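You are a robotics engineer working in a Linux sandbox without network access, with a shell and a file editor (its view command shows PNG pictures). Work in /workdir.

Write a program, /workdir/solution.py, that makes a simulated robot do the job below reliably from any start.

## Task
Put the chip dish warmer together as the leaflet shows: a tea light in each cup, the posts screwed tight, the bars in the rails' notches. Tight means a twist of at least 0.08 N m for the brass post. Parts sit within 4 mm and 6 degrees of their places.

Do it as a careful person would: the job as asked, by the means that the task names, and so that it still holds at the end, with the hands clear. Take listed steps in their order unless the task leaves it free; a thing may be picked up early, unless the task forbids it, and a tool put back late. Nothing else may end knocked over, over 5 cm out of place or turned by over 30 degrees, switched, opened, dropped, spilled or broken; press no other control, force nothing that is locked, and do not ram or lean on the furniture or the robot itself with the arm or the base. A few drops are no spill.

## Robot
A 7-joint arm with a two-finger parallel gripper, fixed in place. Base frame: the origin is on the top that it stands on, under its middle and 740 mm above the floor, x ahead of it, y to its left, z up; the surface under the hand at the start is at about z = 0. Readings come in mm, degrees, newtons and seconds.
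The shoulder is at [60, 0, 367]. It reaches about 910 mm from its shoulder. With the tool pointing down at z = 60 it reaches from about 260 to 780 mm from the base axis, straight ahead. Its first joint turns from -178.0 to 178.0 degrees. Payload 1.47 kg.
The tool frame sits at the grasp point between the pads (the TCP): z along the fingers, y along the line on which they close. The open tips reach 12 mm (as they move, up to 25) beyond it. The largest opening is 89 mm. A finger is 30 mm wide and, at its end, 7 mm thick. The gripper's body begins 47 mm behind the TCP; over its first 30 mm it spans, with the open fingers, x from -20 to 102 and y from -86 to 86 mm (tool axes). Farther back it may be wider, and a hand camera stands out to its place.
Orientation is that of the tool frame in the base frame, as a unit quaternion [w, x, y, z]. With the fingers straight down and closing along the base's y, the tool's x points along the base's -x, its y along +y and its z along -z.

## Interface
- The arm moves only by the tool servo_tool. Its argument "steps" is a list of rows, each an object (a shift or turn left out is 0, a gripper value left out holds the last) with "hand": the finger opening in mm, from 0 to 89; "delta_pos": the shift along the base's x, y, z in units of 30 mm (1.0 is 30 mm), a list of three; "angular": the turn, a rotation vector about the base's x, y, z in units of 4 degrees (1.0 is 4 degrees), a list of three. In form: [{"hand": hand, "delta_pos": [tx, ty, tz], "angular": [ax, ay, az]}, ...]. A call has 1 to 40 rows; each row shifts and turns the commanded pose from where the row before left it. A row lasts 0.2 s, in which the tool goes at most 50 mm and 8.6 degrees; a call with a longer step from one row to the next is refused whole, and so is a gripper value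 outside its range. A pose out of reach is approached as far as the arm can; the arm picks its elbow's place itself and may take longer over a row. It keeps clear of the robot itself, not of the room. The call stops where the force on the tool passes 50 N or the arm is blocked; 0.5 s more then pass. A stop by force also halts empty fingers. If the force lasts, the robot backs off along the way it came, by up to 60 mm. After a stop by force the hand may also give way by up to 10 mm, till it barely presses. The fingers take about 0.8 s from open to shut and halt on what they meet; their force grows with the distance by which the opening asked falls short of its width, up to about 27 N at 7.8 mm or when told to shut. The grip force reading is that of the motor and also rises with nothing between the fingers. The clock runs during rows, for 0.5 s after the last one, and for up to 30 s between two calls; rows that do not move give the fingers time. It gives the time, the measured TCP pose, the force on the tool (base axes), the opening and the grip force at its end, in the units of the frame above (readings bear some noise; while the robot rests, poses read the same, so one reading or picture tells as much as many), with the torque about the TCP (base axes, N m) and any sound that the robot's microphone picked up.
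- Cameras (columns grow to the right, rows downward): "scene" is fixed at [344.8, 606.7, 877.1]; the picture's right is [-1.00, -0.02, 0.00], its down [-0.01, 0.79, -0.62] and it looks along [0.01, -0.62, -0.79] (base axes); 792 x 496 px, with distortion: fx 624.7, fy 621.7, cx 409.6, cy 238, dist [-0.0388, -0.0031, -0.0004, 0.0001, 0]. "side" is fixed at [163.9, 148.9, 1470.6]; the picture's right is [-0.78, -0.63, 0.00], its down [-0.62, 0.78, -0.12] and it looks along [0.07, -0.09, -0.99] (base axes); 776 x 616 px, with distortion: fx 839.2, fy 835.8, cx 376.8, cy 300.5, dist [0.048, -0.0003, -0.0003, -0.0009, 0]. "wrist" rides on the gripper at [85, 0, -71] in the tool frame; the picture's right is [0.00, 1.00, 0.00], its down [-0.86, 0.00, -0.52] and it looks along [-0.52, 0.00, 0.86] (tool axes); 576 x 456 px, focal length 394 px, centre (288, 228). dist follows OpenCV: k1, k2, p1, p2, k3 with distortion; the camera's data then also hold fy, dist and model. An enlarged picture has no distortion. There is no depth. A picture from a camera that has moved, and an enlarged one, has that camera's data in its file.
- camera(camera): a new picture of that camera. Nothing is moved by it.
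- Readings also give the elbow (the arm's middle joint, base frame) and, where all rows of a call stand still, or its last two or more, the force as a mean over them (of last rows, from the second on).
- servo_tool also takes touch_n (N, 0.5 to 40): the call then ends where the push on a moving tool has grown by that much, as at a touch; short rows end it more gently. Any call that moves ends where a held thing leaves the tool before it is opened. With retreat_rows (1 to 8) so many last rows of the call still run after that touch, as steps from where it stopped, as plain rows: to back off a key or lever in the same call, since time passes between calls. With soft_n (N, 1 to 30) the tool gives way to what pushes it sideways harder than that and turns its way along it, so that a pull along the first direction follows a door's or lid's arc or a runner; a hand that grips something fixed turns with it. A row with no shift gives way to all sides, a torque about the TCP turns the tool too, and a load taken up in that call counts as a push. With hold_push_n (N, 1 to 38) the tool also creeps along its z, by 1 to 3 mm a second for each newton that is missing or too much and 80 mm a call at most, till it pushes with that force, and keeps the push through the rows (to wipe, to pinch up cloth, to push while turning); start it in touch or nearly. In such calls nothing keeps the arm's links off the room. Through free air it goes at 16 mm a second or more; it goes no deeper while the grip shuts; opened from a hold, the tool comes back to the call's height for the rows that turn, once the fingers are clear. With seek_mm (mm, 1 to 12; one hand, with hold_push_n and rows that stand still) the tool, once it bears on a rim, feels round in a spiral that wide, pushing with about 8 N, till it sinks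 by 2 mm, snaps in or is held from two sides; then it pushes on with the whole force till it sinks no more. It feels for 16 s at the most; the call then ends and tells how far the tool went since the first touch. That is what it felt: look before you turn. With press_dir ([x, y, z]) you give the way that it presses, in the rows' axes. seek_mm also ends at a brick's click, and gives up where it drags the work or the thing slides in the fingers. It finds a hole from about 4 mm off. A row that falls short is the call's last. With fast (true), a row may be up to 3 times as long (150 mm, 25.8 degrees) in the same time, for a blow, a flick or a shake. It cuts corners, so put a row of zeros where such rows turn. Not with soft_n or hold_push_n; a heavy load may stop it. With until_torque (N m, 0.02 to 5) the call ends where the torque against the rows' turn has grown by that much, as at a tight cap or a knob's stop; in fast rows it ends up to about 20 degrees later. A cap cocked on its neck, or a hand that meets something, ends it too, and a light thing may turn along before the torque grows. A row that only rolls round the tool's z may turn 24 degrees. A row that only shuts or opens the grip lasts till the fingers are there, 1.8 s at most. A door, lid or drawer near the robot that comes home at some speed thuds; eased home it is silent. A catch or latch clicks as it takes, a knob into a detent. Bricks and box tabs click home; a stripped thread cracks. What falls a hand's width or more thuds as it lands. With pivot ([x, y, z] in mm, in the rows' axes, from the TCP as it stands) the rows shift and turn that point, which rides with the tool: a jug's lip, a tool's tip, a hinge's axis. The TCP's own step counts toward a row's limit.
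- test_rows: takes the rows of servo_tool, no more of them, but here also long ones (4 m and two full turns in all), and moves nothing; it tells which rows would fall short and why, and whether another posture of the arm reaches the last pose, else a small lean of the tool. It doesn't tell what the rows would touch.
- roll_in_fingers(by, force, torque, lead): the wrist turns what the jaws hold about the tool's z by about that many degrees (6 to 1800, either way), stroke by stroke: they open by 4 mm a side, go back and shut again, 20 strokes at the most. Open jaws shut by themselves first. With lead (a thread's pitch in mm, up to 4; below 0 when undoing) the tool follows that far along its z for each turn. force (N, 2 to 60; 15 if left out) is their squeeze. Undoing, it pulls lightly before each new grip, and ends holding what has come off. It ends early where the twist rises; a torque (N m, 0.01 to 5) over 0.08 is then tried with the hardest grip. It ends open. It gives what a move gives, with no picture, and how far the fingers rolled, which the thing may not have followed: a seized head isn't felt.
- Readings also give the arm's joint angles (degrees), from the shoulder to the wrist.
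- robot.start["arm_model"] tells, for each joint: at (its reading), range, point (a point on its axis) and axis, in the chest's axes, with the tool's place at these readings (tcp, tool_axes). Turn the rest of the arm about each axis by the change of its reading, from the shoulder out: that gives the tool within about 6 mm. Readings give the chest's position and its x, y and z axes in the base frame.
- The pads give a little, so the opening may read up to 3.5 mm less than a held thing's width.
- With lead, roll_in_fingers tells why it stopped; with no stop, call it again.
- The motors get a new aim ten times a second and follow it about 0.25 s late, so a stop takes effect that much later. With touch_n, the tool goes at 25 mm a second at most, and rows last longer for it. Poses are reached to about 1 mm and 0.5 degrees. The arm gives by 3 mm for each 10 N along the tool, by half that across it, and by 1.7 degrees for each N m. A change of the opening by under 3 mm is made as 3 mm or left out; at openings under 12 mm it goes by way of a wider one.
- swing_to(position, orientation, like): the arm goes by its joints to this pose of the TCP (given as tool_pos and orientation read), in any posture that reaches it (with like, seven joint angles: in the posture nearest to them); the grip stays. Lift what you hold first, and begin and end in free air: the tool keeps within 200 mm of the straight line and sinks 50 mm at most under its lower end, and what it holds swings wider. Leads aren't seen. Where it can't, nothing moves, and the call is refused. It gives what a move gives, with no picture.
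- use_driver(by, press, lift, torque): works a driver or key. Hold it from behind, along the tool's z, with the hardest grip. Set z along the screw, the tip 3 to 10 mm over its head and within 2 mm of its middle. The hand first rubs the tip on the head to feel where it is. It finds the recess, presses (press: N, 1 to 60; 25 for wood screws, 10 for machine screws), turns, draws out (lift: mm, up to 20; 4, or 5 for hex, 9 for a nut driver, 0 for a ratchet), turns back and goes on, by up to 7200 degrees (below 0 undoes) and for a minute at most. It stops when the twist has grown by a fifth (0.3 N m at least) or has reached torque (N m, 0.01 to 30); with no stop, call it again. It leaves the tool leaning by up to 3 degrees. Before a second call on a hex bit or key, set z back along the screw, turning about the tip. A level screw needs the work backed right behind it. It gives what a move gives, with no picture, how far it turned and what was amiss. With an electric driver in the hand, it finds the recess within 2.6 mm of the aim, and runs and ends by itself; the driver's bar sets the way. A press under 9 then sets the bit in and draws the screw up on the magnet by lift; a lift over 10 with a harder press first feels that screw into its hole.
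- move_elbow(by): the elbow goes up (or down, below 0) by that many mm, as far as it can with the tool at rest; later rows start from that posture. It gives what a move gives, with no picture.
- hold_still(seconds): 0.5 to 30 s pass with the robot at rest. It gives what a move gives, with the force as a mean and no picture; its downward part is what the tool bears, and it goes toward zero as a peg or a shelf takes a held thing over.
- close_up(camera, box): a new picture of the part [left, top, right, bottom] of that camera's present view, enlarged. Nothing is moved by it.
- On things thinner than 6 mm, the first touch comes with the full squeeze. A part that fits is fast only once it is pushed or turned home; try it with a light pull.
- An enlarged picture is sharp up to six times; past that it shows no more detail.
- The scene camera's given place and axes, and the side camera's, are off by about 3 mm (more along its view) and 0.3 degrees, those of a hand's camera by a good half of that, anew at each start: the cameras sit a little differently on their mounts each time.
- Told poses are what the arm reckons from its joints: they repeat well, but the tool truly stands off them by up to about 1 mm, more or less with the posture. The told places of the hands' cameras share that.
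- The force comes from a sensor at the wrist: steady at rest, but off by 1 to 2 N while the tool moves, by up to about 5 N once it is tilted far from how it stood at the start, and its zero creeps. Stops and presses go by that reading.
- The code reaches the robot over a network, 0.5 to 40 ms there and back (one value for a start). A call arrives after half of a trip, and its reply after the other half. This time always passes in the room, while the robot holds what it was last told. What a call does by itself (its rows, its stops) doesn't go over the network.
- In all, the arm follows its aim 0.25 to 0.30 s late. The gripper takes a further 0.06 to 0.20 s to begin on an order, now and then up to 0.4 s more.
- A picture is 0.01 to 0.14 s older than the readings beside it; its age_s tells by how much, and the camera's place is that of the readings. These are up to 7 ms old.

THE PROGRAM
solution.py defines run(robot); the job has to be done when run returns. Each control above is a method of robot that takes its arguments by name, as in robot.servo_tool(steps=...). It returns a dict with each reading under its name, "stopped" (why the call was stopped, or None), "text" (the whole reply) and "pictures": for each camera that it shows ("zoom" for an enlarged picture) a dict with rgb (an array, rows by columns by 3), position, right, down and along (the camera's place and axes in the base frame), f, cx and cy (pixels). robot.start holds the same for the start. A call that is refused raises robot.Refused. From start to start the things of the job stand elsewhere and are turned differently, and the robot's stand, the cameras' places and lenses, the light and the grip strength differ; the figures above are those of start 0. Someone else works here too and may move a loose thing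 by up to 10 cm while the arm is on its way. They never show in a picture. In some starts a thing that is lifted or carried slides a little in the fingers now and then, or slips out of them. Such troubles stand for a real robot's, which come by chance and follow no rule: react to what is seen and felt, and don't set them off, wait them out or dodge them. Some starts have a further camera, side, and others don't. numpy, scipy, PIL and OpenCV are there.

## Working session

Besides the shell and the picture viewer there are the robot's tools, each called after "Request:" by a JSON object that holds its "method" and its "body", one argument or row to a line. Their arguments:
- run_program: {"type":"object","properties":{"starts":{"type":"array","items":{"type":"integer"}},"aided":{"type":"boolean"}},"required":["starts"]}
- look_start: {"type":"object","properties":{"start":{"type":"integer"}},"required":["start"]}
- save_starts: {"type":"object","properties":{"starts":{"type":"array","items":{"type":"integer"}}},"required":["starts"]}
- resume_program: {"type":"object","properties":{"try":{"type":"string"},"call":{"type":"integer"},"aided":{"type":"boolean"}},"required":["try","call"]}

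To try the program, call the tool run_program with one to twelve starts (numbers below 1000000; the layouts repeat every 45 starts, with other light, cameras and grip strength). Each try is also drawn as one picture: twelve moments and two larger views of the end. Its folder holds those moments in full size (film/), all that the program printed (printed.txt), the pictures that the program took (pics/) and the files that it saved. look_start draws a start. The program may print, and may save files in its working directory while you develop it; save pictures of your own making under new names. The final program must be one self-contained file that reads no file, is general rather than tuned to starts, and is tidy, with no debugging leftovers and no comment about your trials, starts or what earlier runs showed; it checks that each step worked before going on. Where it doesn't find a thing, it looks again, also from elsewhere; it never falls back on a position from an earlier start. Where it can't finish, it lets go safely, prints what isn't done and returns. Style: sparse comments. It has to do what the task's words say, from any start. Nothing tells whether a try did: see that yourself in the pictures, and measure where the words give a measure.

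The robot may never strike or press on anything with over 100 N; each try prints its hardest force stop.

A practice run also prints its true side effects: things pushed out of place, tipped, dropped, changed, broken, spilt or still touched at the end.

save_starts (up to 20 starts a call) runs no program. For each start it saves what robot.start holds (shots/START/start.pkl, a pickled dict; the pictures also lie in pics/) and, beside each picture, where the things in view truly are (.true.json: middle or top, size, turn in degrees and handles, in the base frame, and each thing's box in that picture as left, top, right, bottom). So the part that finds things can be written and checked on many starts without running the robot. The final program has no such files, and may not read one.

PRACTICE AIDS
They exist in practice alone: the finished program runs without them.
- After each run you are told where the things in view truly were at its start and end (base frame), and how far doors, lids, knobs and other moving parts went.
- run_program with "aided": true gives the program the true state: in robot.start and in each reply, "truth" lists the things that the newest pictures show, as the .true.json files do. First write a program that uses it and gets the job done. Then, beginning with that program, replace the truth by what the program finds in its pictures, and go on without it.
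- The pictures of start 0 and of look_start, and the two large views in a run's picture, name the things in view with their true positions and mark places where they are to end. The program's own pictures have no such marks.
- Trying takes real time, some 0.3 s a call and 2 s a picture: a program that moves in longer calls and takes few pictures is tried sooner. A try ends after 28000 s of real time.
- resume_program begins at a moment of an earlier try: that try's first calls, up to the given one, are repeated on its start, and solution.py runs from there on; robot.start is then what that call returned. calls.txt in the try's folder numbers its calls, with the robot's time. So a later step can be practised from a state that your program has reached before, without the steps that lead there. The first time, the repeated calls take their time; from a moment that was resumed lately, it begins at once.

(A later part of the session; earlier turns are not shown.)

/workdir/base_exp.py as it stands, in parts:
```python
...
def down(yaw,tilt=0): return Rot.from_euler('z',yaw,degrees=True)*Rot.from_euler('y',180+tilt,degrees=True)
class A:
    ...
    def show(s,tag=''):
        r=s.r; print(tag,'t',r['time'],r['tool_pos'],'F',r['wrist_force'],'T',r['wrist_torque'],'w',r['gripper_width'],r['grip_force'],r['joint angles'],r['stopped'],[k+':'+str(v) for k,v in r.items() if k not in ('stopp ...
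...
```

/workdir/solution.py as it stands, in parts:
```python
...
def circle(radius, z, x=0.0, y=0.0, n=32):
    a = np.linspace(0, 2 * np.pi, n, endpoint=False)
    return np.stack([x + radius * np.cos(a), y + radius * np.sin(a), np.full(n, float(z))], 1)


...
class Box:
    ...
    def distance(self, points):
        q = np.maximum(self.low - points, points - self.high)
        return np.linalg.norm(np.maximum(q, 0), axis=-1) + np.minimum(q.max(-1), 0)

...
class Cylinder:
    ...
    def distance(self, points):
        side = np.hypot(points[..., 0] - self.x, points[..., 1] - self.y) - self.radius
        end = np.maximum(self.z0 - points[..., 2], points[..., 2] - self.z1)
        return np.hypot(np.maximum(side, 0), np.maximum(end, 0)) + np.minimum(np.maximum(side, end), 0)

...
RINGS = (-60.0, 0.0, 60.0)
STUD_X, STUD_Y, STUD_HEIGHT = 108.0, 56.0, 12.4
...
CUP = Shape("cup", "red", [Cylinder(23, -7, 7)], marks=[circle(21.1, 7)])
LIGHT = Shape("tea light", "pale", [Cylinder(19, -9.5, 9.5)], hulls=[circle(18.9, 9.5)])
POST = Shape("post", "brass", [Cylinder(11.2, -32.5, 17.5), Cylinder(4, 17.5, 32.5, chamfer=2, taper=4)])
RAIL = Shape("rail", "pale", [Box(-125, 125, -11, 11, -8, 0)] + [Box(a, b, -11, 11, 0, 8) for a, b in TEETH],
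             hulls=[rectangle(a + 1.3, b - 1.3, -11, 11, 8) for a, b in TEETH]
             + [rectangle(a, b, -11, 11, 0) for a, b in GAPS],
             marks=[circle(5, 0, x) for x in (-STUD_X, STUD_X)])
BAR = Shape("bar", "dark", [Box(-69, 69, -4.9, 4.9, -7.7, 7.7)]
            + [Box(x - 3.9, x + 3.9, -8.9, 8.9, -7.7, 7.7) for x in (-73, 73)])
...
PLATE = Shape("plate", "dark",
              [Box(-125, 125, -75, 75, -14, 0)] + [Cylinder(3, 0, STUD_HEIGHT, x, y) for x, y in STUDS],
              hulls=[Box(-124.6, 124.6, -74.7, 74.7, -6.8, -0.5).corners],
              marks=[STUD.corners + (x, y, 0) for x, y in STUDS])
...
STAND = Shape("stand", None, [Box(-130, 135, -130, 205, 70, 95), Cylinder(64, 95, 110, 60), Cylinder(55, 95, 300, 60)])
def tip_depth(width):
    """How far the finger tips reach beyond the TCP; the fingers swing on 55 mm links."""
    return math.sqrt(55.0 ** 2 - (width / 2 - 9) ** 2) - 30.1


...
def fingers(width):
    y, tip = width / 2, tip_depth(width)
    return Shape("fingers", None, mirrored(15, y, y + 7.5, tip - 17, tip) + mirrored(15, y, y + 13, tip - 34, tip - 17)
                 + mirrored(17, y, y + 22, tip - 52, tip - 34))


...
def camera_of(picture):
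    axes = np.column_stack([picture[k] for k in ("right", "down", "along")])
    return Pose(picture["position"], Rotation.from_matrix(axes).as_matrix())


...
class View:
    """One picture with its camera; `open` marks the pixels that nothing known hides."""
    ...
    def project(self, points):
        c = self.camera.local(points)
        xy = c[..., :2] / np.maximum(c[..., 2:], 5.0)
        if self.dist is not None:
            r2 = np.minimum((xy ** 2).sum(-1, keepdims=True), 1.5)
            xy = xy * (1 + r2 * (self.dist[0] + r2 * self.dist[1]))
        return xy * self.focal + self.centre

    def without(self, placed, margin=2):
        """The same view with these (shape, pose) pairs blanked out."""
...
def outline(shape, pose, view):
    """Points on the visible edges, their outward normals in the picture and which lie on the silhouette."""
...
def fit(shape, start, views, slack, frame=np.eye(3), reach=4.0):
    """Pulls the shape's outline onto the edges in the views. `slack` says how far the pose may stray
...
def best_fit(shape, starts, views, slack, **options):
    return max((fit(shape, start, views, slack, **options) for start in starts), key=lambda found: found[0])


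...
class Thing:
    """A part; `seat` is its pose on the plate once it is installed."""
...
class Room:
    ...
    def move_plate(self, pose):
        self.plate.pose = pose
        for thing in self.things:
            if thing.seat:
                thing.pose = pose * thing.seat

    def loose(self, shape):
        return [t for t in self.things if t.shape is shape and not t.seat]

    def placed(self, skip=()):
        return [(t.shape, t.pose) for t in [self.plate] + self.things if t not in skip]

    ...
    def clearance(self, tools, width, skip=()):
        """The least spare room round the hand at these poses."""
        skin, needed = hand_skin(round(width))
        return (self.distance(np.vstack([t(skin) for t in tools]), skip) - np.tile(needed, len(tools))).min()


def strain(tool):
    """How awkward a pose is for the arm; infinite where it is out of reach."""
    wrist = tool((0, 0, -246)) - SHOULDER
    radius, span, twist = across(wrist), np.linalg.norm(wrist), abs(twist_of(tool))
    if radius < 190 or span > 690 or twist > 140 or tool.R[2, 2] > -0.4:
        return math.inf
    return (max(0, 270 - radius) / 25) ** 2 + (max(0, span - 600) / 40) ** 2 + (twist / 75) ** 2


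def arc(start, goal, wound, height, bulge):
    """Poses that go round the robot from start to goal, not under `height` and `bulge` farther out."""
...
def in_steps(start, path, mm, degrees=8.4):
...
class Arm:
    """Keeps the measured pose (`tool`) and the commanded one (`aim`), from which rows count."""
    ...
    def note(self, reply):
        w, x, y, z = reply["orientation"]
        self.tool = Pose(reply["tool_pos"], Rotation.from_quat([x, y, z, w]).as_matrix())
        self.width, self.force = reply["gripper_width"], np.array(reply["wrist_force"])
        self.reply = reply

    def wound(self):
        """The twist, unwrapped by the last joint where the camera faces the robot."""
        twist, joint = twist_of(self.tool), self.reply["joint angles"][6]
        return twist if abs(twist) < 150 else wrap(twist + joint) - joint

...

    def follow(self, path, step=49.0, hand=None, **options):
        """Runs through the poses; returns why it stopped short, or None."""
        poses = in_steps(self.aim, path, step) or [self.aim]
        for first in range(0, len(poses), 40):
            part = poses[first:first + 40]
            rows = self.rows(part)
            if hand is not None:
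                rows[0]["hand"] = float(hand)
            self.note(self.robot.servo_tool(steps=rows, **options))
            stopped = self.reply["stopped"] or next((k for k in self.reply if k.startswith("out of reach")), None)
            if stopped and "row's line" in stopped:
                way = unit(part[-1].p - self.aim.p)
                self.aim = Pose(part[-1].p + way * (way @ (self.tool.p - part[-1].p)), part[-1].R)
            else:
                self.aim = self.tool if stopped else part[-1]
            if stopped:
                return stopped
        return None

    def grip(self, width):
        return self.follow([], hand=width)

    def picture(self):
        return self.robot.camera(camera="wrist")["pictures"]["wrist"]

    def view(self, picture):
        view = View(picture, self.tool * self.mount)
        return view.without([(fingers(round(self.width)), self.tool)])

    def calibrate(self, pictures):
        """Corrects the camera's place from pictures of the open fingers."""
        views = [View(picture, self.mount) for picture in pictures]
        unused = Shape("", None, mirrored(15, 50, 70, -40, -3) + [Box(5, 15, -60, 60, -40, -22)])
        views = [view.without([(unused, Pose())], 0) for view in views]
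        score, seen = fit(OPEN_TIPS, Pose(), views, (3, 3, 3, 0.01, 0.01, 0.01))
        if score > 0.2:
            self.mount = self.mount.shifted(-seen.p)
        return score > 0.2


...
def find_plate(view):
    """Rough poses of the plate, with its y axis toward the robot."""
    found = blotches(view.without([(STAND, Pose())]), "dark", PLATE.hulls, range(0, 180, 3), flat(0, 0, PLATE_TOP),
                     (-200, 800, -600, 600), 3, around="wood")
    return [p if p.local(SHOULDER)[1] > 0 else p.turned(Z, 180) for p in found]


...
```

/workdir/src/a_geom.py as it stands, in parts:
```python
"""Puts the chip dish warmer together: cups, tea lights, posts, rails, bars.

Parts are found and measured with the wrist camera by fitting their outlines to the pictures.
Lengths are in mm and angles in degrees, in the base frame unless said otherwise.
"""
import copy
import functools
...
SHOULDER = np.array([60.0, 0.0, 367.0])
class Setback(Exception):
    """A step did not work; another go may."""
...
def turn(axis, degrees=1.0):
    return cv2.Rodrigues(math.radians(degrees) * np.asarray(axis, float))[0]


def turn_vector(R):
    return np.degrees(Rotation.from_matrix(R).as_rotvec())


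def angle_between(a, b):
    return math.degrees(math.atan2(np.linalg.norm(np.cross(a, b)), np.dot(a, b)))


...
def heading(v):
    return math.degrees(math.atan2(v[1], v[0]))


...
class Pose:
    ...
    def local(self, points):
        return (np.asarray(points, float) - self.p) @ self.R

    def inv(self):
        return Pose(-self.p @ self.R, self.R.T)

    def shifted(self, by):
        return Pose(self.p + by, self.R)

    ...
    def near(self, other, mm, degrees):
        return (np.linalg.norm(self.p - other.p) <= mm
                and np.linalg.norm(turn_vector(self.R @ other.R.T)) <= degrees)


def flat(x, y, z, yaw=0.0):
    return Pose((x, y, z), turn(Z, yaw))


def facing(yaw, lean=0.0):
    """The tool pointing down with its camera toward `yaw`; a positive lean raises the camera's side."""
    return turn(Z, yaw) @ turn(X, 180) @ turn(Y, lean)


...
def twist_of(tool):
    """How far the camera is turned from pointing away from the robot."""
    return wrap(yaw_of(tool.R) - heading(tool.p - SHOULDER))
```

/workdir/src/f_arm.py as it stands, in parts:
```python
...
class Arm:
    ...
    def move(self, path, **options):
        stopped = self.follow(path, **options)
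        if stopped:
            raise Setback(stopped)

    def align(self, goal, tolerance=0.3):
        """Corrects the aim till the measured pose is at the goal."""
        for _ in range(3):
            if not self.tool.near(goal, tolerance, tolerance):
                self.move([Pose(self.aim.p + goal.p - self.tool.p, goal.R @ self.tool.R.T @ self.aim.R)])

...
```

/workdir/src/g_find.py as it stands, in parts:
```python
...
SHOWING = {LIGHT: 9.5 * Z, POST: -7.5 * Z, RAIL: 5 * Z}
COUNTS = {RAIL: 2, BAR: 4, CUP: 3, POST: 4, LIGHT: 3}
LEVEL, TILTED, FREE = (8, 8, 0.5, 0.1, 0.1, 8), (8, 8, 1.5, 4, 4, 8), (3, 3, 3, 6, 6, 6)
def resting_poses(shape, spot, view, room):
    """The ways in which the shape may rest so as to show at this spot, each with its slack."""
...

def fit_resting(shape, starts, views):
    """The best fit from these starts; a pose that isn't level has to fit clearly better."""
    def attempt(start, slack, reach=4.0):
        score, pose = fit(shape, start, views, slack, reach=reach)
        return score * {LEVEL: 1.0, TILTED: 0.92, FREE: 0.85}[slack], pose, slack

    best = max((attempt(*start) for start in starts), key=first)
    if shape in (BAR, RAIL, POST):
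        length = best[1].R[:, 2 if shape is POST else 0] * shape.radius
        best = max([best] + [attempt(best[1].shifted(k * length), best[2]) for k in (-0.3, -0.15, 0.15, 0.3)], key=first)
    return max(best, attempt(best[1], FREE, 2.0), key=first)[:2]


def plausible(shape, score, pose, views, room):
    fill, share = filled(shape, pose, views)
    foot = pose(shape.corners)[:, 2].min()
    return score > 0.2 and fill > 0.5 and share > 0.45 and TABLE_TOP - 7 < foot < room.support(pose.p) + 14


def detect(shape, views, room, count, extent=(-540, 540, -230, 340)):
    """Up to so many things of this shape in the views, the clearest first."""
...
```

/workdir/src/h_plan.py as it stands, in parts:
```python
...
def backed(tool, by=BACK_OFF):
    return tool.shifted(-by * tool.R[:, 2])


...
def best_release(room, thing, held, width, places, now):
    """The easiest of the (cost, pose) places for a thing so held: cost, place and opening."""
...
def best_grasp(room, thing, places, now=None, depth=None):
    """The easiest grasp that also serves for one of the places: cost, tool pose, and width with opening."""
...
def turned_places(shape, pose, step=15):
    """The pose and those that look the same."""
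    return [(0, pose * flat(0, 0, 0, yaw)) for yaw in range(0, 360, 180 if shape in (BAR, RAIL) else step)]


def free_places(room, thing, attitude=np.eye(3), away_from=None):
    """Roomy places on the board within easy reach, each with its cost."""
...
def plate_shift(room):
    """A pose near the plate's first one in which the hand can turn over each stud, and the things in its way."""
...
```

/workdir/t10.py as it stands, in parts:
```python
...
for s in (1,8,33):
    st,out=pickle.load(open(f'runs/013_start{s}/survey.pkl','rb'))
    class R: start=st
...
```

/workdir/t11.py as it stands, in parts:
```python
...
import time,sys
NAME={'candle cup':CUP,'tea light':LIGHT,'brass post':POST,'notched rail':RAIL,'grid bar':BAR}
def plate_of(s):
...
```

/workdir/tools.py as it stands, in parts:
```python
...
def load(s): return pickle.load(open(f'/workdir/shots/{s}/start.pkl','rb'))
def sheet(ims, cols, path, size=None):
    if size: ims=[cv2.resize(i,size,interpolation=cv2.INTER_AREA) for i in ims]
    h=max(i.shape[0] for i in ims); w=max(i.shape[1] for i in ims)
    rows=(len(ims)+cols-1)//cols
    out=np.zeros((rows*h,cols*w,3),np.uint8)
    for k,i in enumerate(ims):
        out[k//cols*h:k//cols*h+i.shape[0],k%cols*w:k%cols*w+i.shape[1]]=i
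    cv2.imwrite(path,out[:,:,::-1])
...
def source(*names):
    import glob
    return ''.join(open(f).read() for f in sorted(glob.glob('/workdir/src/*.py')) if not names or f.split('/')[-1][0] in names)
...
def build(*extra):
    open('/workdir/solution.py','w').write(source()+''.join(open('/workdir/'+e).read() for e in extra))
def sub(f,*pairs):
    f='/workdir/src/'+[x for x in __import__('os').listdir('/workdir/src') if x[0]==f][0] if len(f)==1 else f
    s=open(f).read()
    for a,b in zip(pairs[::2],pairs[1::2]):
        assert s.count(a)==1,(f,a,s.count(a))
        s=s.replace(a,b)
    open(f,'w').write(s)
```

```bash
cd /workdir && python3 - <<'E'
from tools import *
sub('e','if radius < 190 or','if radius < 197 or','(max(0, 270 - radius) / 25) ** 2','(max(0, 255 - radius) / 30) ** 2')
sub('f','''    def follow(self, path, step=49.0, hand=None, **options):
        """Runs through the poses; returns why it stopped short, or None."""
        poses = in_steps(self.aim, path, step) or [self.aim]
''','''    def follow(self, path, step=49.0, hand=None, rest=0, **options):
        """Runs through the poses and rests for so many rows; returns why it stopped short, or None."""
        poses = in_steps(self.aim, path, step) or [self.aim]
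        poses += poses[-1:] * rest
''','''        return self.robot.camera(camera="wrist")["pictures"]["wrist"]

    def view(self, picture):
        view = View(picture, self.tool * self.mount)
        return view.without([(fingers(round(self.width)), self.tool)])

    def calibrate(self, pictures):
        """Corrects the camera's place from pictures of the open fingers."""
        views = [View(picture, self.mount) for picture in pictures]
''','''        self.note(self.robot.camera(camera="wrist"))
        return self.reply["pictures"]["wrist"], self.tool, self.width

    def view(self, picture, tool, width):
        return View(picture, tool * self.mount).without([(fingers(round(width)), tool), (STAND, Pose())])

    def calibrate(self, pictures):
        """Corrects the camera's place from pictures of the open fingers."""
        views = [View(picture, self.mount) for picture, _, _ in pictures]
''','''        return score > 0.2
''','')
sub('g','''def fit_resting(shape, starts, views):''','''def spot_of(shape, pose):
    """The inverse of `resting_poses`: where the shape shows, with its length along x."""
    length = pose.R[:, 2 if shape is POST else 0]
    return Pose(pose(SHOWING.get(shape, np.zeros(3))), turn(Z, heading(length)))


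def fit_resting(shape, starts, views):''')
E
cat > src/i_job.py <<'E'


# ---------------------------------------------------------------- handling things

SURVEY = [(255, 135), (275, -70), (0, -10), (-280, -60), (-280, 90)]
OUTSKIRTS = [(400, 0), (330, 270), (120, 260), (100, -130), (-120, -130), (-450, 0), (-420, 180)]
ENTRY = {CUP: 3.0, LIGHT: 8.5, POST: STUD_HEIGHT, RAIL: 15.0, BAR: 8.0}


class Handler:
    """Looks for things, picks them up and sets them down."""

    def __init__(self, robot):
        self.robot, self.arm, self.room, self.load = robot, Arm(robot), None, None

    def route(self, goal, width):
        """The lowest path to the goal on which the hand and its load stay clear."""
        arm, room = self.arm, self.room

        def spare(tools):
            if not self.load:
                return room.clearance(tools, width)
            thing, held = self.load
            skin = held(thing.shape.skin)
            return min(room.clearance(tools, width, [thing]),
                       room.distance(np.vstack([t(skin) for t in tools]), [thing]).min())

        wanted = min(12, spare([arm.aim]) - 1, spare([goal]) - 1)
        lowest = min(arm.aim.p[2], goal.p[2])
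        for rise, bulge in sorted(itertools.product((0, 25, 50, 80, 120, 170, 240), (0, 30, 70, 130)), key=sum):
            path = arc(arm.aim, goal, arm.wound(), lowest + rise, bulge)
            if spare(in_steps(arm.aim, path, 25)) >= wanted:
                return path
        raise Setback("no clear way")

    def travel(self, goal, hand=None):
        self.arm.move(self.route(goal, max(hand or 0, self.arm.width)), hand=hand, rest=2)

    def look(self):
        return self.arm.view(*self.arm.picture())

    def picture_of(self, point, distance=340.0, twist=0.0):
        """A picture of the point from as straight above as the arm can take it."""
        options = []
        for lean, side in itertools.product(range(25, -31, -5), (0, -30, 30, -60, 60, -90, 90)):
            R = facing(heading(point - SHOULDER) + twist + side, lean)
            tool = Pose(point - R @ self.arm.mount((0, 0, distance)), R)
            options.append((strain(tool) + abs(lean - 20) / 20 + abs(side) / 60, tool))
        for cost, tool in sorted(options, key=first):
            if cost < math.inf and self.room.clearance([tool], 89) > 15:
                self.travel(tool, hand=89)
                return self.arm.picture()
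        raise Setback("no place to look from")

    def survey(self):
        """Finds the plate and the parts."""
        picture = self.robot.start["pictures"]["scene"]
        while True:
            plates = find_plate(View(picture, camera_of(picture)))
            if plates:
                break
        self.room = Room(plates[0])
        pictures = [self.picture_of(self.room.board((u, v, 0))) for u, v in SURVEY]
        self.arm.calibrate(pictures)
        views = [self.arm.view(*picture) for picture in pictures]
        self.room = Room(self.fit_plate(views[2:3], 8))
        self.take_stock(views)

    def fit_plate(self, views, unsure):
        """The plate's pose, which may be off by so many mm from the known one."""
        room = self.room
        views = [view.without(room.placed([room.plate])) for view in views]
        starts = [room.plate.pose * flat(x * unsure / 2, y * unsure / 2, 0) for x in (-1, 1) for y in (-1, 1)]
        score, pose = best_fit(PLATE, starts, views, (unsure, unsure, 0.3, 0.05, 0.05, unsure / 3), reach=unsure)
        if score < 0.18:
            raise Setback("the plate is not where it was")
        return pose

    def take_stock(self, views):
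        """Adds the missing parts that the views show."""
        room = self.room
        for shape, count in COUNTS.items():
            missing = count - sum(t.shape is shape for t in room.things)
            if missing:
                known = room.placed([] if shape is BAR else [room.plate])
                room.things += detect(shape, [view.without(known) for view in views], room, missing)

    def search(self, near):
        """Looks round, beginning near this point, till no part is missing."""
        spots = sorted((self.room.board((u, v, 0)) for u, v in SURVEY), key=lambda p: np.linalg.norm(p - near))
        for point in [near] + spots + [self.room.board((u, v, 0)) for u, v in OUTSKIRTS]:
            if len(self.room.things) < sum(COUNTS.values()):
                with contextlib.suppress(Setback):
                    self.take_stock([self.arm.view(*self.picture_of(point))])

    def refit(self, thing):
        """Measures the thing anew from close by; forgets it if it has gone."""
        room, shape, view = self.room, thing.shape, self.look()
        level = min(abs(thing.pose.R[2]).min(), 1) < 0.02 and abs(thing.pose.R[2]).max() > 0.999
        starts = resting_poses(shape, spot_of(shape, thing.pose), view, room) + [(thing.pose, TILTED)] * (not level)
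        score, pose = fit_resting(shape, starts, [view])
        if not plausible(shape, score, pose, [view], room):
            room.things.remove(thing)
            raise Setback(f"the {shape.name} is not where it was")
        thing.pose = pose

    def pick(self, thing, places, depth=None):
        arm, now = self.arm, None
        for _ in range(4):
            _, tool, sizes = best_grasp(self.room, thing, places, now, depth)
            if tool is None:
                raise Setback(f"no way to take the {thing.shape.name}")
            if now and backed(tool).near(now, 10, 9):
                break
            self.travel(backed(tool), hand=sizes[1])
            self.refit(thing)
            now = arm.aim
        else:
            raise Setback(f"the {thing.shape.name} can't be made out")
        width, opening = sizes
        thing.failed.append(tool.R)
        arm.move([backed(tool, 32)], hand=opening)
        arm.move([tool], step=5, touch_n=6)
        arm.align(tool, 0.5)
        held = arm.tool.inv() * thing.pose
        held.p[1] = (tool.inv() * thing.pose).p[1]
        arm.grip(0)
        if abs(arm.width - width) > 3.6:
            arm.grip(opening)
            raise Setback(f"the grip missed the {thing.shape.name}")
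        thing.failed.pop()
        self.load = thing, held
        arm.move([arm.aim.shifted(20 * Z)])

    def refit_load(self, view):
        """Measures how the load sits between the fingers."""
        (thing, held), tool = self.load, self.arm.tool
        fits = []
        for share, slack in ((1.0, (2, 0.7, 0.7, 0.3, 0.7, 0.3)), (0.88, (6, 0.7, 5, 1.5, 8, 1.5))):
            score, pose = fit(thing.shape, tool * held, [view], slack, tool.R, reach=slack[0])
            fits.append((share * score, pose))
        score, thing.pose = max(fits, key=first)
        if score > 0.15:
            self.load = thing, tool.inv() * thing.pose

    def lower(self, tool, height):
        """Lowers the load from so high over this tool pose till it bears; returns how far it stays above."""
        arm = self.arm
        arm.move([tool.shifted((height + 3) * Z)], step=20, rest=1)
        arm.align(tool.shifted((height + 3) * Z))
        arm.follow([arm.aim.shifted(-(height + 5.5) * Z)], step=1.8, touch_n=4)
        return arm.tool.p[2] - tool.p[2]

    def let_go(self, opening):
        (thing, held), arm = self.load, self.arm
        thing.pose, self.load = arm.tool * held, None
        arm.grip(opening)
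        arm.move([backed(arm.aim)], rest=1)

    def carry(self, places, height):
        """Takes the load to so high over the best of the places; returns that place and the opening for it."""
        thing, held = self.load
        _, place, opening = best_release(self.room, thing, held, round(self.arm.width), places, self.arm.aim)
        if place is None:
            raise Setback(f"no way to set the {thing.shape.name} down")
        self.travel((place * held.inv()).shifted(height * Z))
        return place, min(opening, self.arm.width + 15)

    def set_down(self, places):
        place, opening = self.carry(places, 25)
        self.refit_load(self.look())
        self.lower(place * self.load[1].inv(), 4)
        self.let_go(opening)

    def relocate(self, thing, places, depth=None):
        self.pick(thing, places, depth)
        self.set_down(places)


# ---------------------------------------------------------------- the job

class Job(Handler):
    def measure_plate(self, unsure):
        view = self.arm.view(*self.picture_of(self.room.plate.pose.p, 270))
        self.room.move_plate(self.fit_plate([view], unsure))

    def slide_plate(self):
        """Slides the plate clear of the robot's stand, gripping it from inside its outer rings."""
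        arm, room = self.arm, self.room
        goal, blocking = plate_shift(room)
        if goal is None:
            return
        for thing in blocking:
            self.relocate(thing, free_places(room, thing, away_from=goal))
        self.measure_plate(4)
        holds = [Pose((0, 0, 0.6 + tip_depth(82)), facing(yaw)) for yaw in (90, -90)]
        hold = min(holds, key=lambda h: abs(twist_of(goal * h)))
        tool = room.plate.pose * hold
        self.travel(backed(tool, 25), hand=89)
        arm.align(backed(tool, 25))
        arm.follow([arm.aim.shifted(-31 * Z)], step=2.5, touch_n=3)
        print('touch', arm.tool.p - tool.p, arm.force, arm.reply['stopped'])
        touched = Pose((*arm.aim.p[:2], arm.tool.p[2]), arm.aim.R)
        arm.move([touched.shifted((tip_depth(82) - tip_depth(89) + 0.3) * Z)])
        arm.grip(74)
        print('grip', arm.width, arm.force, arm.reply['grip_force'])
        arm.picture()
        arm.move([goal * room.plate.pose.inv() * arm.aim], step=4, rest=2)
        print('slid', arm.width, arm.force, arm.reply['wrist_torque'], arm.tool.p - arm.aim.p)
        arm.grip(89)
        arm.move([backed(arm.aim)])
        room.move_plate(goal)
        self.measure_plate(10)
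        print('plate', goal.local(room.plate.pose.p), heading(room.plate.pose.R[:, 0]) - heading(goal.R[:, 0]))

    def aim_at(self, shape, place):
        """Measures the load and its seat from just above; returns the corrected place."""
        room, view = self.room, self.look()
        seat = room.plate.pose.inv() * place
        self.refit_load(view)
        room.move_plate(self.fit_plate([view], 2))
        return room.plate.pose * seat

    def insert(self, thing, seat):
        shape, arm, room = thing.shape, self.arm, self.room
        drop = 3.5 if shape is LIGHT else 0
        places = turned_places(shape, room.plate.pose * seat.shifted(drop * Z))
        self.pick(thing, places)
        place, opening = self.carry(places, ENTRY[shape] + 25)
        place = self.aim_at(shape, place)
        above = self.lower(place * self.load[1].inv(), ENTRY[shape])
        print('above', round(above, 1), arm.force, arm.reply['stopped'])
        self.let_go(opening)
        score, pose = fit(shape, place.shifted(-drop * Z), [self.look()], FREE)
        print('seated', round(score, 2), (room.plate.pose.local(pose.p) - seat.p).round(1), round(angle_between(pose.R[:, 2], Z), 1))
        thing.seat, thing.pose = seat, room.plate.pose * seat
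E
sed -i 's/^import copy$/import contextlib\nimport copy/' src/a_geom.py
cat > dev_hook.py <<'E'

# ---- development hooks
import pickle, time as _time, traceback
NAME={'candle cup':CUP,'tea light':LIGHT,'brass post':POST,'notched rail':RAIL,'grid bar':BAR}
BYNAME={s.name:s for s in COUNTS}
class Spy:
    def __init__(s,r): s.r=r; s.start=r.start; s.Refused=r.Refused; s.n=globals().get('CALL0',0); s.truth=r.start.get('truth'); s.t=r.start.get('time',0)
    def __getattr__(s,k):
        f=getattr(s.r,k)
        def g(**kw):
            r=f(**kw); s.n+=1; s.t=r.get('time',s.t)
            if r.get('truth'): s.truth=r['truth']
            if r.get('stopped') and "row's line" not in r['stopped']: print(f'  #{s.n} {k} stopped:',r['stopped'][:110],r.get('wrist_force'))
            return r
        return g
SPY=None; SHOTS=[]
def err(shape,pose):
    T=[t for t in (SPY.truth or []) if NAME.get(t['name']) is shape]
    if not T: return ''
    t=min(T,key=lambda t:np.linalg.norm(t['centre']-pose.p))
    return f"e{(pose.p-t['centre']).round(1)} tilt {angle_between(pose.R[:,2],Z):.0f}/{t['tilt']}"
def overlay(view,items,label):
    im=np.ascontiguousarray((255*(view.rgb/255.)**.7).astype(np.uint8))
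    for sh,pose in items:
        for u,v in view.project(outline(sh,pose,view)[0]): cv2.circle(im,(int(u+.5),int(v+.5)),0,(0,255,255),-1)
    cv2.putText(im,f'{SPY.n} {label}',(4,16),0,.55,(255,0,255),2)
    cv2.imwrite(f'o{SPY.n:04d}_{len(SHOTS)}.jpg',im[:,:,::-1],[1,93]); SHOTS.append(1)
def snapshot(job,label):
    r=job.room; P=lambda p: None if p is None else (p.p.tolist(),p.R.tolist())
    st=dict(call=SPY.n,plate=P(r.plate.pose),board=P(r.board),mount=P(job.arm.mount),aim=P(job.arm.aim),
        things=[(t.shape.name,P(t.pose),P(t.seat)) for t in r.things],load=job.load and (r.things.index(job.load[0]),P(job.load[1])))
    pickle.dump(st,open(f'state{SPY.n}.pkl','wb')); print(f'-- #{SPY.n} t={SPY.t:.0f} {label}')
def restore(robot,st):
    P=lambda p: None if p is None else Pose(*p)
    if 'wrist' not in (robot.start.get('pictures') or {}):
        robot.start=dict(robot.start); robot.start['pictures']={'wrist':dict(position=[0,0,0],right=X,down=Y,along=Z)}
    job=Job(robot); job.room=r=Room(P(st['plate'])); r.board=P(st['board']); job.arm.mount=P(st['mount']); job.arm.aim=P(st['aim'])
    for n,p,s in st['things']:
        t=Thing(BYNAME[n],P(p)); t.seat=P(s); r.things.append(t)
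    if st['load']: job.load=(r.things[st['load'][0]],P(st['load'][1]))
    return job
def after(cls,name,post):
    f=getattr(cls,name)
    def g(self,*a,**k):
        r=f(self,*a,**k); post(self,r,*a); return r
    setattr(cls,name,g)
LAST={}
after(Handler,'look',lambda s,r: LAST.update(view=r))
def _refit(s,r,t): print(f'  #{SPY.n} refit',t.shape.name,err(t.shape,t.pose)); overlay(LAST['view'],[(t.shape,t.pose)],'refit')
after(Handler,'refit',_refit)
_rl=Handler.refit_load
def _refit_load(s,view):
    h0=s.load[1]; _rl(s,view); t,h=s.load
    print(f'  #{SPY.n} load',t.shape.name,'shift',(h.p-h0.p).round(1),turn_vector(h.R@h0.R.T).round(1),err(t.shape,s.arm.tool*h),'w',s.arm.width)
    overlay(view,[(t.shape,s.arm.tool*h),(PLATE,s.room.plate.pose)],'load')
Handler.refit_load=_refit_load
def _fp(s,r,views,unsure):
    print(f'  #{SPY.n} plate',s.room.plate.pose.local(r.p).round(1),round(heading(r.R[:,0])-heading(s.room.plate.pose.R[:,0]),2))
    if unsure>2: overlay(views[0],[(PLATE,r)],'plate')
after(Handler,'fit_plate',_fp)
def spy(robot):
    global SPY; SPY=Spy(robot); np.set_printoptions(suppress=True,linewidth=200); return SPY
E
cat > dev_a.py <<'E'
def run(robot):
    job=Job(spy(robot)); job.survey(); room=job.room
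    for t in room.things: print(t.shape.name,t.pose.p.round(),err(t.shape,t.pose))
    snapshot(job,'surveyed')
    job.slide_plate(); snapshot(job,'slid')
    for sh,z in ((CUP,7),(LIGHT,11.5)):
        for x in RINGS:
            t=min(room.loose(sh),key=lambda t:np.linalg.norm(t.pose.p-room.plate.pose.p))
            job.insert(t,flat(x,0,z)); snapshot(job,sh.name)
E
cat >> tools.py <<'E'
def resume(run,call,*extra):
    st=pickle.load(open(f'/workdir/runs/{run}/state{call}.pkl','rb'))
    open('/workdir/solution.py','w').write(source()+f'\nSTATE={st!r}\nCALL0={call}\n'+''.join(open('/workdir/'+e).read() for e in ('dev_hook.py',)+extra))
def shots(run,pick=None,cols=4,size=(480,380)):
    import glob
    fs=sorted(glob.glob(f'/workdir/runs/{run}/o[0-9]*.jpg'))
    if pick: fs=[f for f in fs if pick(int(f.split('/')[-1][1:5]))]
    sheet([cv2.imread(f)[:,:,::-1] for f in fs],cols,'/workdir/v/a.png',size); return len(fs)
E
python3 -c "
from tools import *; build('dev_hook.py','dev_a.py')"; python3 -c "import solution"
```

```text
(no output)
```

Request:
{"method": "run_program", "body": {
  "starts": [0],
  "aided": true
}}

```text
start 0: the program crashed; ended at 6 s after 2 calls; force stops 0; side effects: none; picture: runs/014_start0/film.png
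truly, at the start (base frame, mm): candle cup middle [620.0, 124.0, 15.0], turned -32.0 degrees; tea light middle [545.0, 203.0, 16.0], turned 112.0 degrees; candle cup middle [513.0, 55.0, 17.0], turned -83.0 degrees; tea light middle [436.0, 100.0, 20.0], turned 110.0 degrees; candle cup middle [442.0, -94.0, 17.0], turned -171.0 degrees; tea light middle [611.0, 24.0, 20.0], turned -27.0 degrees; notched rail middle [168.0, -380.0, 18.0], turned -135.0 degrees; notched rail middle [122.0, -334.0, 18.0], turned -135.0 degrees; grid bar middle [99.0, -191.0, 18.0], turned -135.0 degrees; grid bar middle [59.0, -231.0, 18.0], turned -135.0 degrees; grid bar middle [20.0, -270.0, 18.0], turned -135.0 degrees; grid bar middle [-20.0, -310.0, 18.0], turned -135.0 degrees; brass post middle [442.0, 193.0, 21.0], turned -131.0 degrees; brass post middle [308.0, 181.0, 11.0], turned 149.0 degrees; brass post middle [350.0, 230.0, 11.0], turned 156.0 degrees; brass post middle [346.0, 114.0, 21.0], turned 80.0 degrees
truly, at the end (base frame, mm): candle cup middle [620.0, 124.0, 15.0], turned -32.0 degrees; tea light middle [545.0, 203.0, 16.0], turned 112.0 degrees; candle cup middle [513.0, 55.0, 17.0], turned -83.0 degrees; tea light middle [436.0, 100.0, 20.0], turned 110.0 degrees; candle cup middle [442.0, -94.0, 17.0], turned -171.0 degrees; tea light middle [611.0, 24.0, 20.0], turned -27.0 degrees; notched rail middle [122.0, -334.0, 18.0], turned -135.0 degrees; grid bar middle [99.0, -191.0, 18.0], turned -135.0 degrees; grid bar middle [59.0, -231.0, 18.0], turned -135.0 degrees; grid bar middle [20.0, -270.0, 18.0], turned -135.0 degrees; grid bar middle [-20.0, -310.0, 18.0], turned -135.0 degrees; brass post middle [442.0, 193.0, 21.0], turned -131.0 degrees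; brass post middle [308.0, 181.0, 11.0], turned 149.0 degrees; brass post middle [350.0, 230.0, 11.0], turned 156.0 degrees; brass post middle [346.0, 114.0, 21.0], turned 80.0 degrees; warmer base middle [262.0, -92.0, 23.0], turned -135.0 degrees
Traceback (most recent call last):
  File "solution.py", line 1166, in run
    job=Job(spy(robot)); job.survey(); room=job.room
                         ~~~~~~~~~~^^
  File "solution.py", line 929, in survey
    pictures = [self.picture_of(self.room.board((u, v, 0))) for u, v in SURVEY]
                ~~~~~~~~~~~~~~~^^^^^^^^^^^^^^^^^^^^^^^^^^^^
  File "solution.py", line 918, in picture_of
    return self.arm.picture()
           ~~~~~~~~~~~~~~~~^^
  File "solution.py", line 617, in picture
    self.note(self.robot.camera(camera="wrist"))
    ~~~~~~~~~^^^^^^^^^^^^^^^^^^^^^^^^^^^^^^^^^^^
  File "solution.py", line 568, in note
    w, x, y, z = reply["orientation"]
                 ~~~~~^^^^^^^^^^^^^^^
KeyError: 'orientation'
```

```bash
cd /workdir && python3 - <<'E'
from tools import *
G={}; exec(source(),G); globals().update(G)
np.set_printoptions(suppress=True)
for s in (1,8,33):
    st,out=pickle.load(open(f'runs/013_start{s}/survey.pkl','rb'))
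    class R: start=st
    arm=Arm(R)
    for p,tp,tR,w in out:
        d=(Pose(tp,tR)*arm.mount).inv()*camera_of(p); print(s,d.p.round(2),turn_vector(d.R).round(2),p['age_s'])
print({k:v for k,v in p.items() if k!='rgb'})
sub('f','''        self.note(self.robot.camera(camera="wrist"))
        return self.reply["pictures"]["wrist"], self.tool, self.width
''','''        return self.robot.camera(camera="wrist")["pictures"]["wrist"], self.tool, self.width
''')
build('dev_hook.py','dev_a.py')
E
```

```text
1 [0.67 0.78 0.26] [-0.04  0.14  0.02] 0.022
1 [0.98 0.55 0.1 ] [ 0.12  0.12 -0.04] 0.043
1 [0.99 0.17 0.08] [-0.    0.13  0.05] 0.032
1 [ 0.87 -0.25 -0.21] [0.08 0.12 0.14] 0.043
1 [ 0.41 -0.33  0.15] [0.03 0.09 0.04] 0.03
8 [ 0.07  0.29 -0.22] [-0.06 -0.02 -0.01] 0.048
8 [ 0.75  0.3  -0.42] [-0.05  0.01  0.05] 0.035
8 [ 0.78 -0.   -0.39] [-0.11 -0.01 -0.06] 0.027
8 [ 0.13  0.19 -0.29] [ 0.08  0.12 -0.06] 0.045
8 [ 0.44 -0.41 -0.33] [-0.07  0.07  0.01] 0.056
33 [ 0.37  0.75 -0.06] [0.11 0.04 0.03] 0.077
33 [0.37 0.61 0.08] [ 0.    0.02 -0.02] 0.078
33 [0.62 0.41 0.21] [0.04 0.01 0.1 ] 0.085
33 [ 0.83 -0.49 -0.01] [ 0.07 -0.02 -0.07] 0.075
33 [ 0.38 -0.15 -0.25] [ 0.14 -0.02  0.01] 0.092
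{'position': array([ -32.1, -373.5,  314.8]), 'right': array([-0.9704,  0.2415, -0.0045]), 'down': array([0.2151, 0.8721, 0.4395]), 'along': array([ 0.1101,  0.4256, -0.8982]), 'f': 394.3, 'cx': 288.0, 'cy': 228.0, 'age_s': 0.092}
```

Request:
{"method": "run_program", "body": {
  "starts": [0],
  "aided": true
}}

```text
start 0: the program ran to its end; ended at 175 s after 137 calls; force stops 0; side effects: none; picture: runs/015_start0/film.png
truly, at the start (base frame, mm): candle cup middle [620.0, 124.0, 15.0], turned -32.0 degrees; tea light middle [545.0, 203.0, 16.0], turned 112.0 degrees; candle cup middle [513.0, 55.0, 17.0], turned -83.0 degrees; tea light middle [436.0, 100.0, 20.0], turned 110.0 degrees; candle cup middle [442.0, -94.0, 17.0], turned -171.0 degrees; tea light middle [611.0, 24.0, 20.0], turned -27.0 degrees; notched rail middle [168.0, -380.0, 18.0], turned -135.0 degrees; notched rail middle [122.0, -334.0, 18.0], turned -135.0 degrees; grid bar middle [99.0, -191.0, 18.0], turned -135.0 degrees; grid bar middle [59.0, -231.0, 18.0], turned -135.0 degrees; grid bar middle [20.0, -270.0, 18.0], turned -135.0 degrees; grid bar middle [-20.0, -310.0, 18.0], turned -135.0 degrees; brass post middle [442.0, 193.0, 21.0], turned -131.0 degrees; brass post middle [308.0, 181.0, 11.0], turned 149.0 degrees; brass post middle [350.0, 230.0, 11.0], turned 156.0 degrees; brass post middle [346.0, 114.0, 21.0], turned 80.0 degrees
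truly, at the end (base frame, mm): candle cup middle [322.0, -53.0, 31.0], turned -118.0 degrees; tea light middle [321.0, -52.0, 38.0], turned 114.0 degrees; candle cup middle [295.0, -106.0, 31.0], turned -170.0 degrees; tea light middle [270.0, -161.0, 38.0], turned 54.0 degrees; candle cup middle [269.0, -161.0, 31.0], turned 162.0 degrees; tea light middle [295.0, -106.0, 38.0], turned -55.0 degrees; notched rail middle [168.0, -380.0, 18.0], turned -135.0 degrees; notched rail middle [122.0, -334.0, 18.0], turned -135.0 degrees; grid bar middle [99.0, -191.0, 18.0], turned -135.0 degrees; grid bar middle [59.0, -231.0, 18.0], turned -135.0 degrees; grid bar middle [20.0, -270.0, 18.0], turned -135.0 degrees; grid bar middle [-20.0, -310.0, 18.0], turned -135.0 degrees; brass post middle [441.0, 190.0, 21.0], turned -113.0 degrees; brass post middle [308.0, 181.0, 11.0], turned 149.0 degrees; brass post middle [350.0, 230.0, 11.0], turned 156.0 degrees; brass post middle [347.0, 116.0, 21.0], turned 70.0 degrees
593
-- #25 t=46 slid
  #27 refit cup e[-0.1  0.6 -0. ] tilt 0/0
  #36 load cup shift [-0.3  0.   0. ] [ 0.   0.1 -0. ] e[-1.   0.6 -0.5] tilt 0/0 w 46.0
  #36 plate [-0.4 -0.2  0.1] -0.09
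above -0.4 [-0.4  0.   1.3] stopped in row 5: the force on the tool changed by as much as was asked; the commanded pose now lies on the row's line, as far along as the tool got
seated 0.52 [-0.1 -0.1 -0.3] 0.8
-- #44 t=65 cup
  #46 refit cup e[-0.6 -0.2 -0. ] tilt 0/0
  #55 load cup shift [-0.8 -0.   0. ] [0.  0.1 0. ] e[ 0.2  0.9 -0.3] tilt 0/1 w 46.0
  #55 plate [-0.2 -0.3 -0.2] 0.19
above -0.2 [-0.5  0.2  1.4] stopped in row 5: the force on the tool changed by as much as was asked; the commanded pose now lies on the row's line, as far along as the tool got
seated 0.49 [-0.   0.5 -0.6] 1.3
-- #63 t=87 cup
  #65 refit cup e[-1.3  0.4  2. ] tilt 0/23
  #67 refit cup e[-0.3  0.5 -0.2] tilt 23/23
  #69 refit cup e[-0.7  0.  -0.3] tilt 22/23
  #77 load cup shift [ 0.1  0.  -0.2] [ 0.  -0.1 -0. ] e[ 0.2  0.6 -0.8] tilt 0/2 w 45.2
  #77 plate [-0.3  0.4 -0.2] -0.09
above 0.1 [0.7 0.5 1. ] stopped in row 5: the force on the tool changed by as much as was asked; the commanded pose now lies on the row's line, as far along as the tool got
seated 0.45 [-0.5 -1.4 -1.4] 2.2
-- #85 t=113 cup
  #87 refit tea light e[-0.7  1.1 -0.5] tilt 0/0
  #96 load tea light shift [ 0.1  0.  -0.1] [ 0.  -0.1 -0. ] e[0.1 0.3 0.4] tilt 0/1 w 37.6
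  #96 plate [ 0.4 -0.4  0.1] -0.23
above -1.0 [0.  0.3 1.2] stopped in row 8: the force on the tool changed by as much as was asked; the commanded pose now lies on the row's line, as far along as the tool got
seated 0.6 [ 0.2 -0.5  1.9] 1.7
-- #104 t=135 tea light
  #106 refit tea light e[-0.3  0.9 -0.4] tilt 0/0
  #113 load tea light shift [1.3 0.1 0.1] [ 0. -0. -0.] e[ 0.6 -0.7  1. ] tilt 0/1 w 37.6
  #113 plate [ 0.5  0.3 -0. ] 0.27
above -0.3 [-0.2 -0.5  0.5] stopped in row 8: the force on the tool changed by as much as was asked; the commanded pose now lies on the row's line, as far along as the tool got
seated 0.64 [0.  0.5 2.6] 0.8
-- #118 t=153 tea light
  #120 refit tea light e[1.  1.7 1.7] tilt 26/26
  #129 load tea light shift [-0.4 -0.  -0. ] [-0.  0.  0.] e[0.6 0.3 2.5] tilt 0/1 w 37.6
  #129 plate [-0.5  0.7  0. ] 0.01
above 0.9 [-0.5  0.   0.4] stopped in row 8: the force on the tool changed by as much as was asked; the commanded pose now lies on the row's line, as far along as the tool got
seated 0.76 [0.1 0.4 2.4] 2.5
-- #137 t=175 tea light
```

```bash
cd /workdir && head -32 runs/015_start0/printed.txt; python3 -c "
from tools import *; print(shots('015_start0',lambda n:n<=100,4))"
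```

```text
  #10 plate [ 1.3 -2.3 -0. ] 0.24
rail [ 169. -380.   18.] e[ 0.9  0.5 -0.1] tilt 0/0
rail [ 125. -333.   19.] e[2.9 1.5 1.1] tilt 0/0
bar [ -19. -310.   18.] e[ 1.2  0.  -0.2] tilt 0/0
bar [  21. -270.   18.] e[ 0.9 -0.4 -0.1] tilt 0/0
bar [  61. -231.   18.] e[ 1.5  0.5 -0.3] tilt 0/0
bar [ 100. -191.   18.] e[ 1.   0.4 -0.4] tilt 0/0
cup [620. 126.  14.] e[ 0.4  1.5 -1.3] tilt 24/24
cup [513.  55.  17.] e[-0.3  0.4 -0.1] tilt 0/0
cup [442. -93.  17.] e[0.4 0.7 0. ] tilt 0/0
post [442. 194.  21.] e[-0.3  0.5  0.1] tilt 90/90
post [308. 181.  12.] e[0.3 0.3 0.6] tilt 90/90
post [347. 115.  22.] e[0.6 1.4 0.6] tilt 90/90
post [349. 230.  11.] e[-0.9  0.4  0.1] tilt 90/90
tea light [611.  25.  20.] e[-0.2  1.4 -0.5] tilt 0/0
tea light [545. 204.  17.] e[-0.4  1.   0.5] tilt 27/26
tea light [435. 102.  20.] e[-0.8  1.6 -0.2] tilt 0/0
-- #10 t=14 surveyed
  #12 plate [-0.5 -0.4 -0.1] -0.1
touch [ 0.33442916  0.12608568 -2.7171814 ] [-0.3 -0.1  0.8] stopped in row 13: the force on the tool changed by as much as was asked; the commanded pose now lies on the row's line, as far along as the tool got
grip 82.0 [-6.8 -3.3  6.2] 26.6
slid 82.0 [-7.   3.2  2.2] [0.16, -0.11, -0.57] [-2.42393734  3.23938625 -0.13893553]
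  #25 plate [3.3 3.3 0. ] -1.45
plate [3.30027496 3.32934773 0.02947065] -1.445756221038593
-- #25 t=46 slid
  #27 refit cup e[-0.1  0.6 -0. ] tilt 0/0
  #36 load cup shift [-0.3  0.   0. ] [ 0.   0.1 -0. ] e[-1.   0.6 -0.5] tilt 0/0 w 46.0
  #36 plate [-0.4 -0.2  0.1] -0.09
above -0.4 [-0.4  0.   1.3] stopped in row 5: the force on the tool changed by as much as was asked; the commanded pose now lies on the row's line, as far along as the tool got
seated 0.52 [-0.1 -0.1 -0.3] 0.8
-- #44 t=65 cup
  #46 refit cup e[-0.6 -0.2 -0. ] tilt 0/0
13
```

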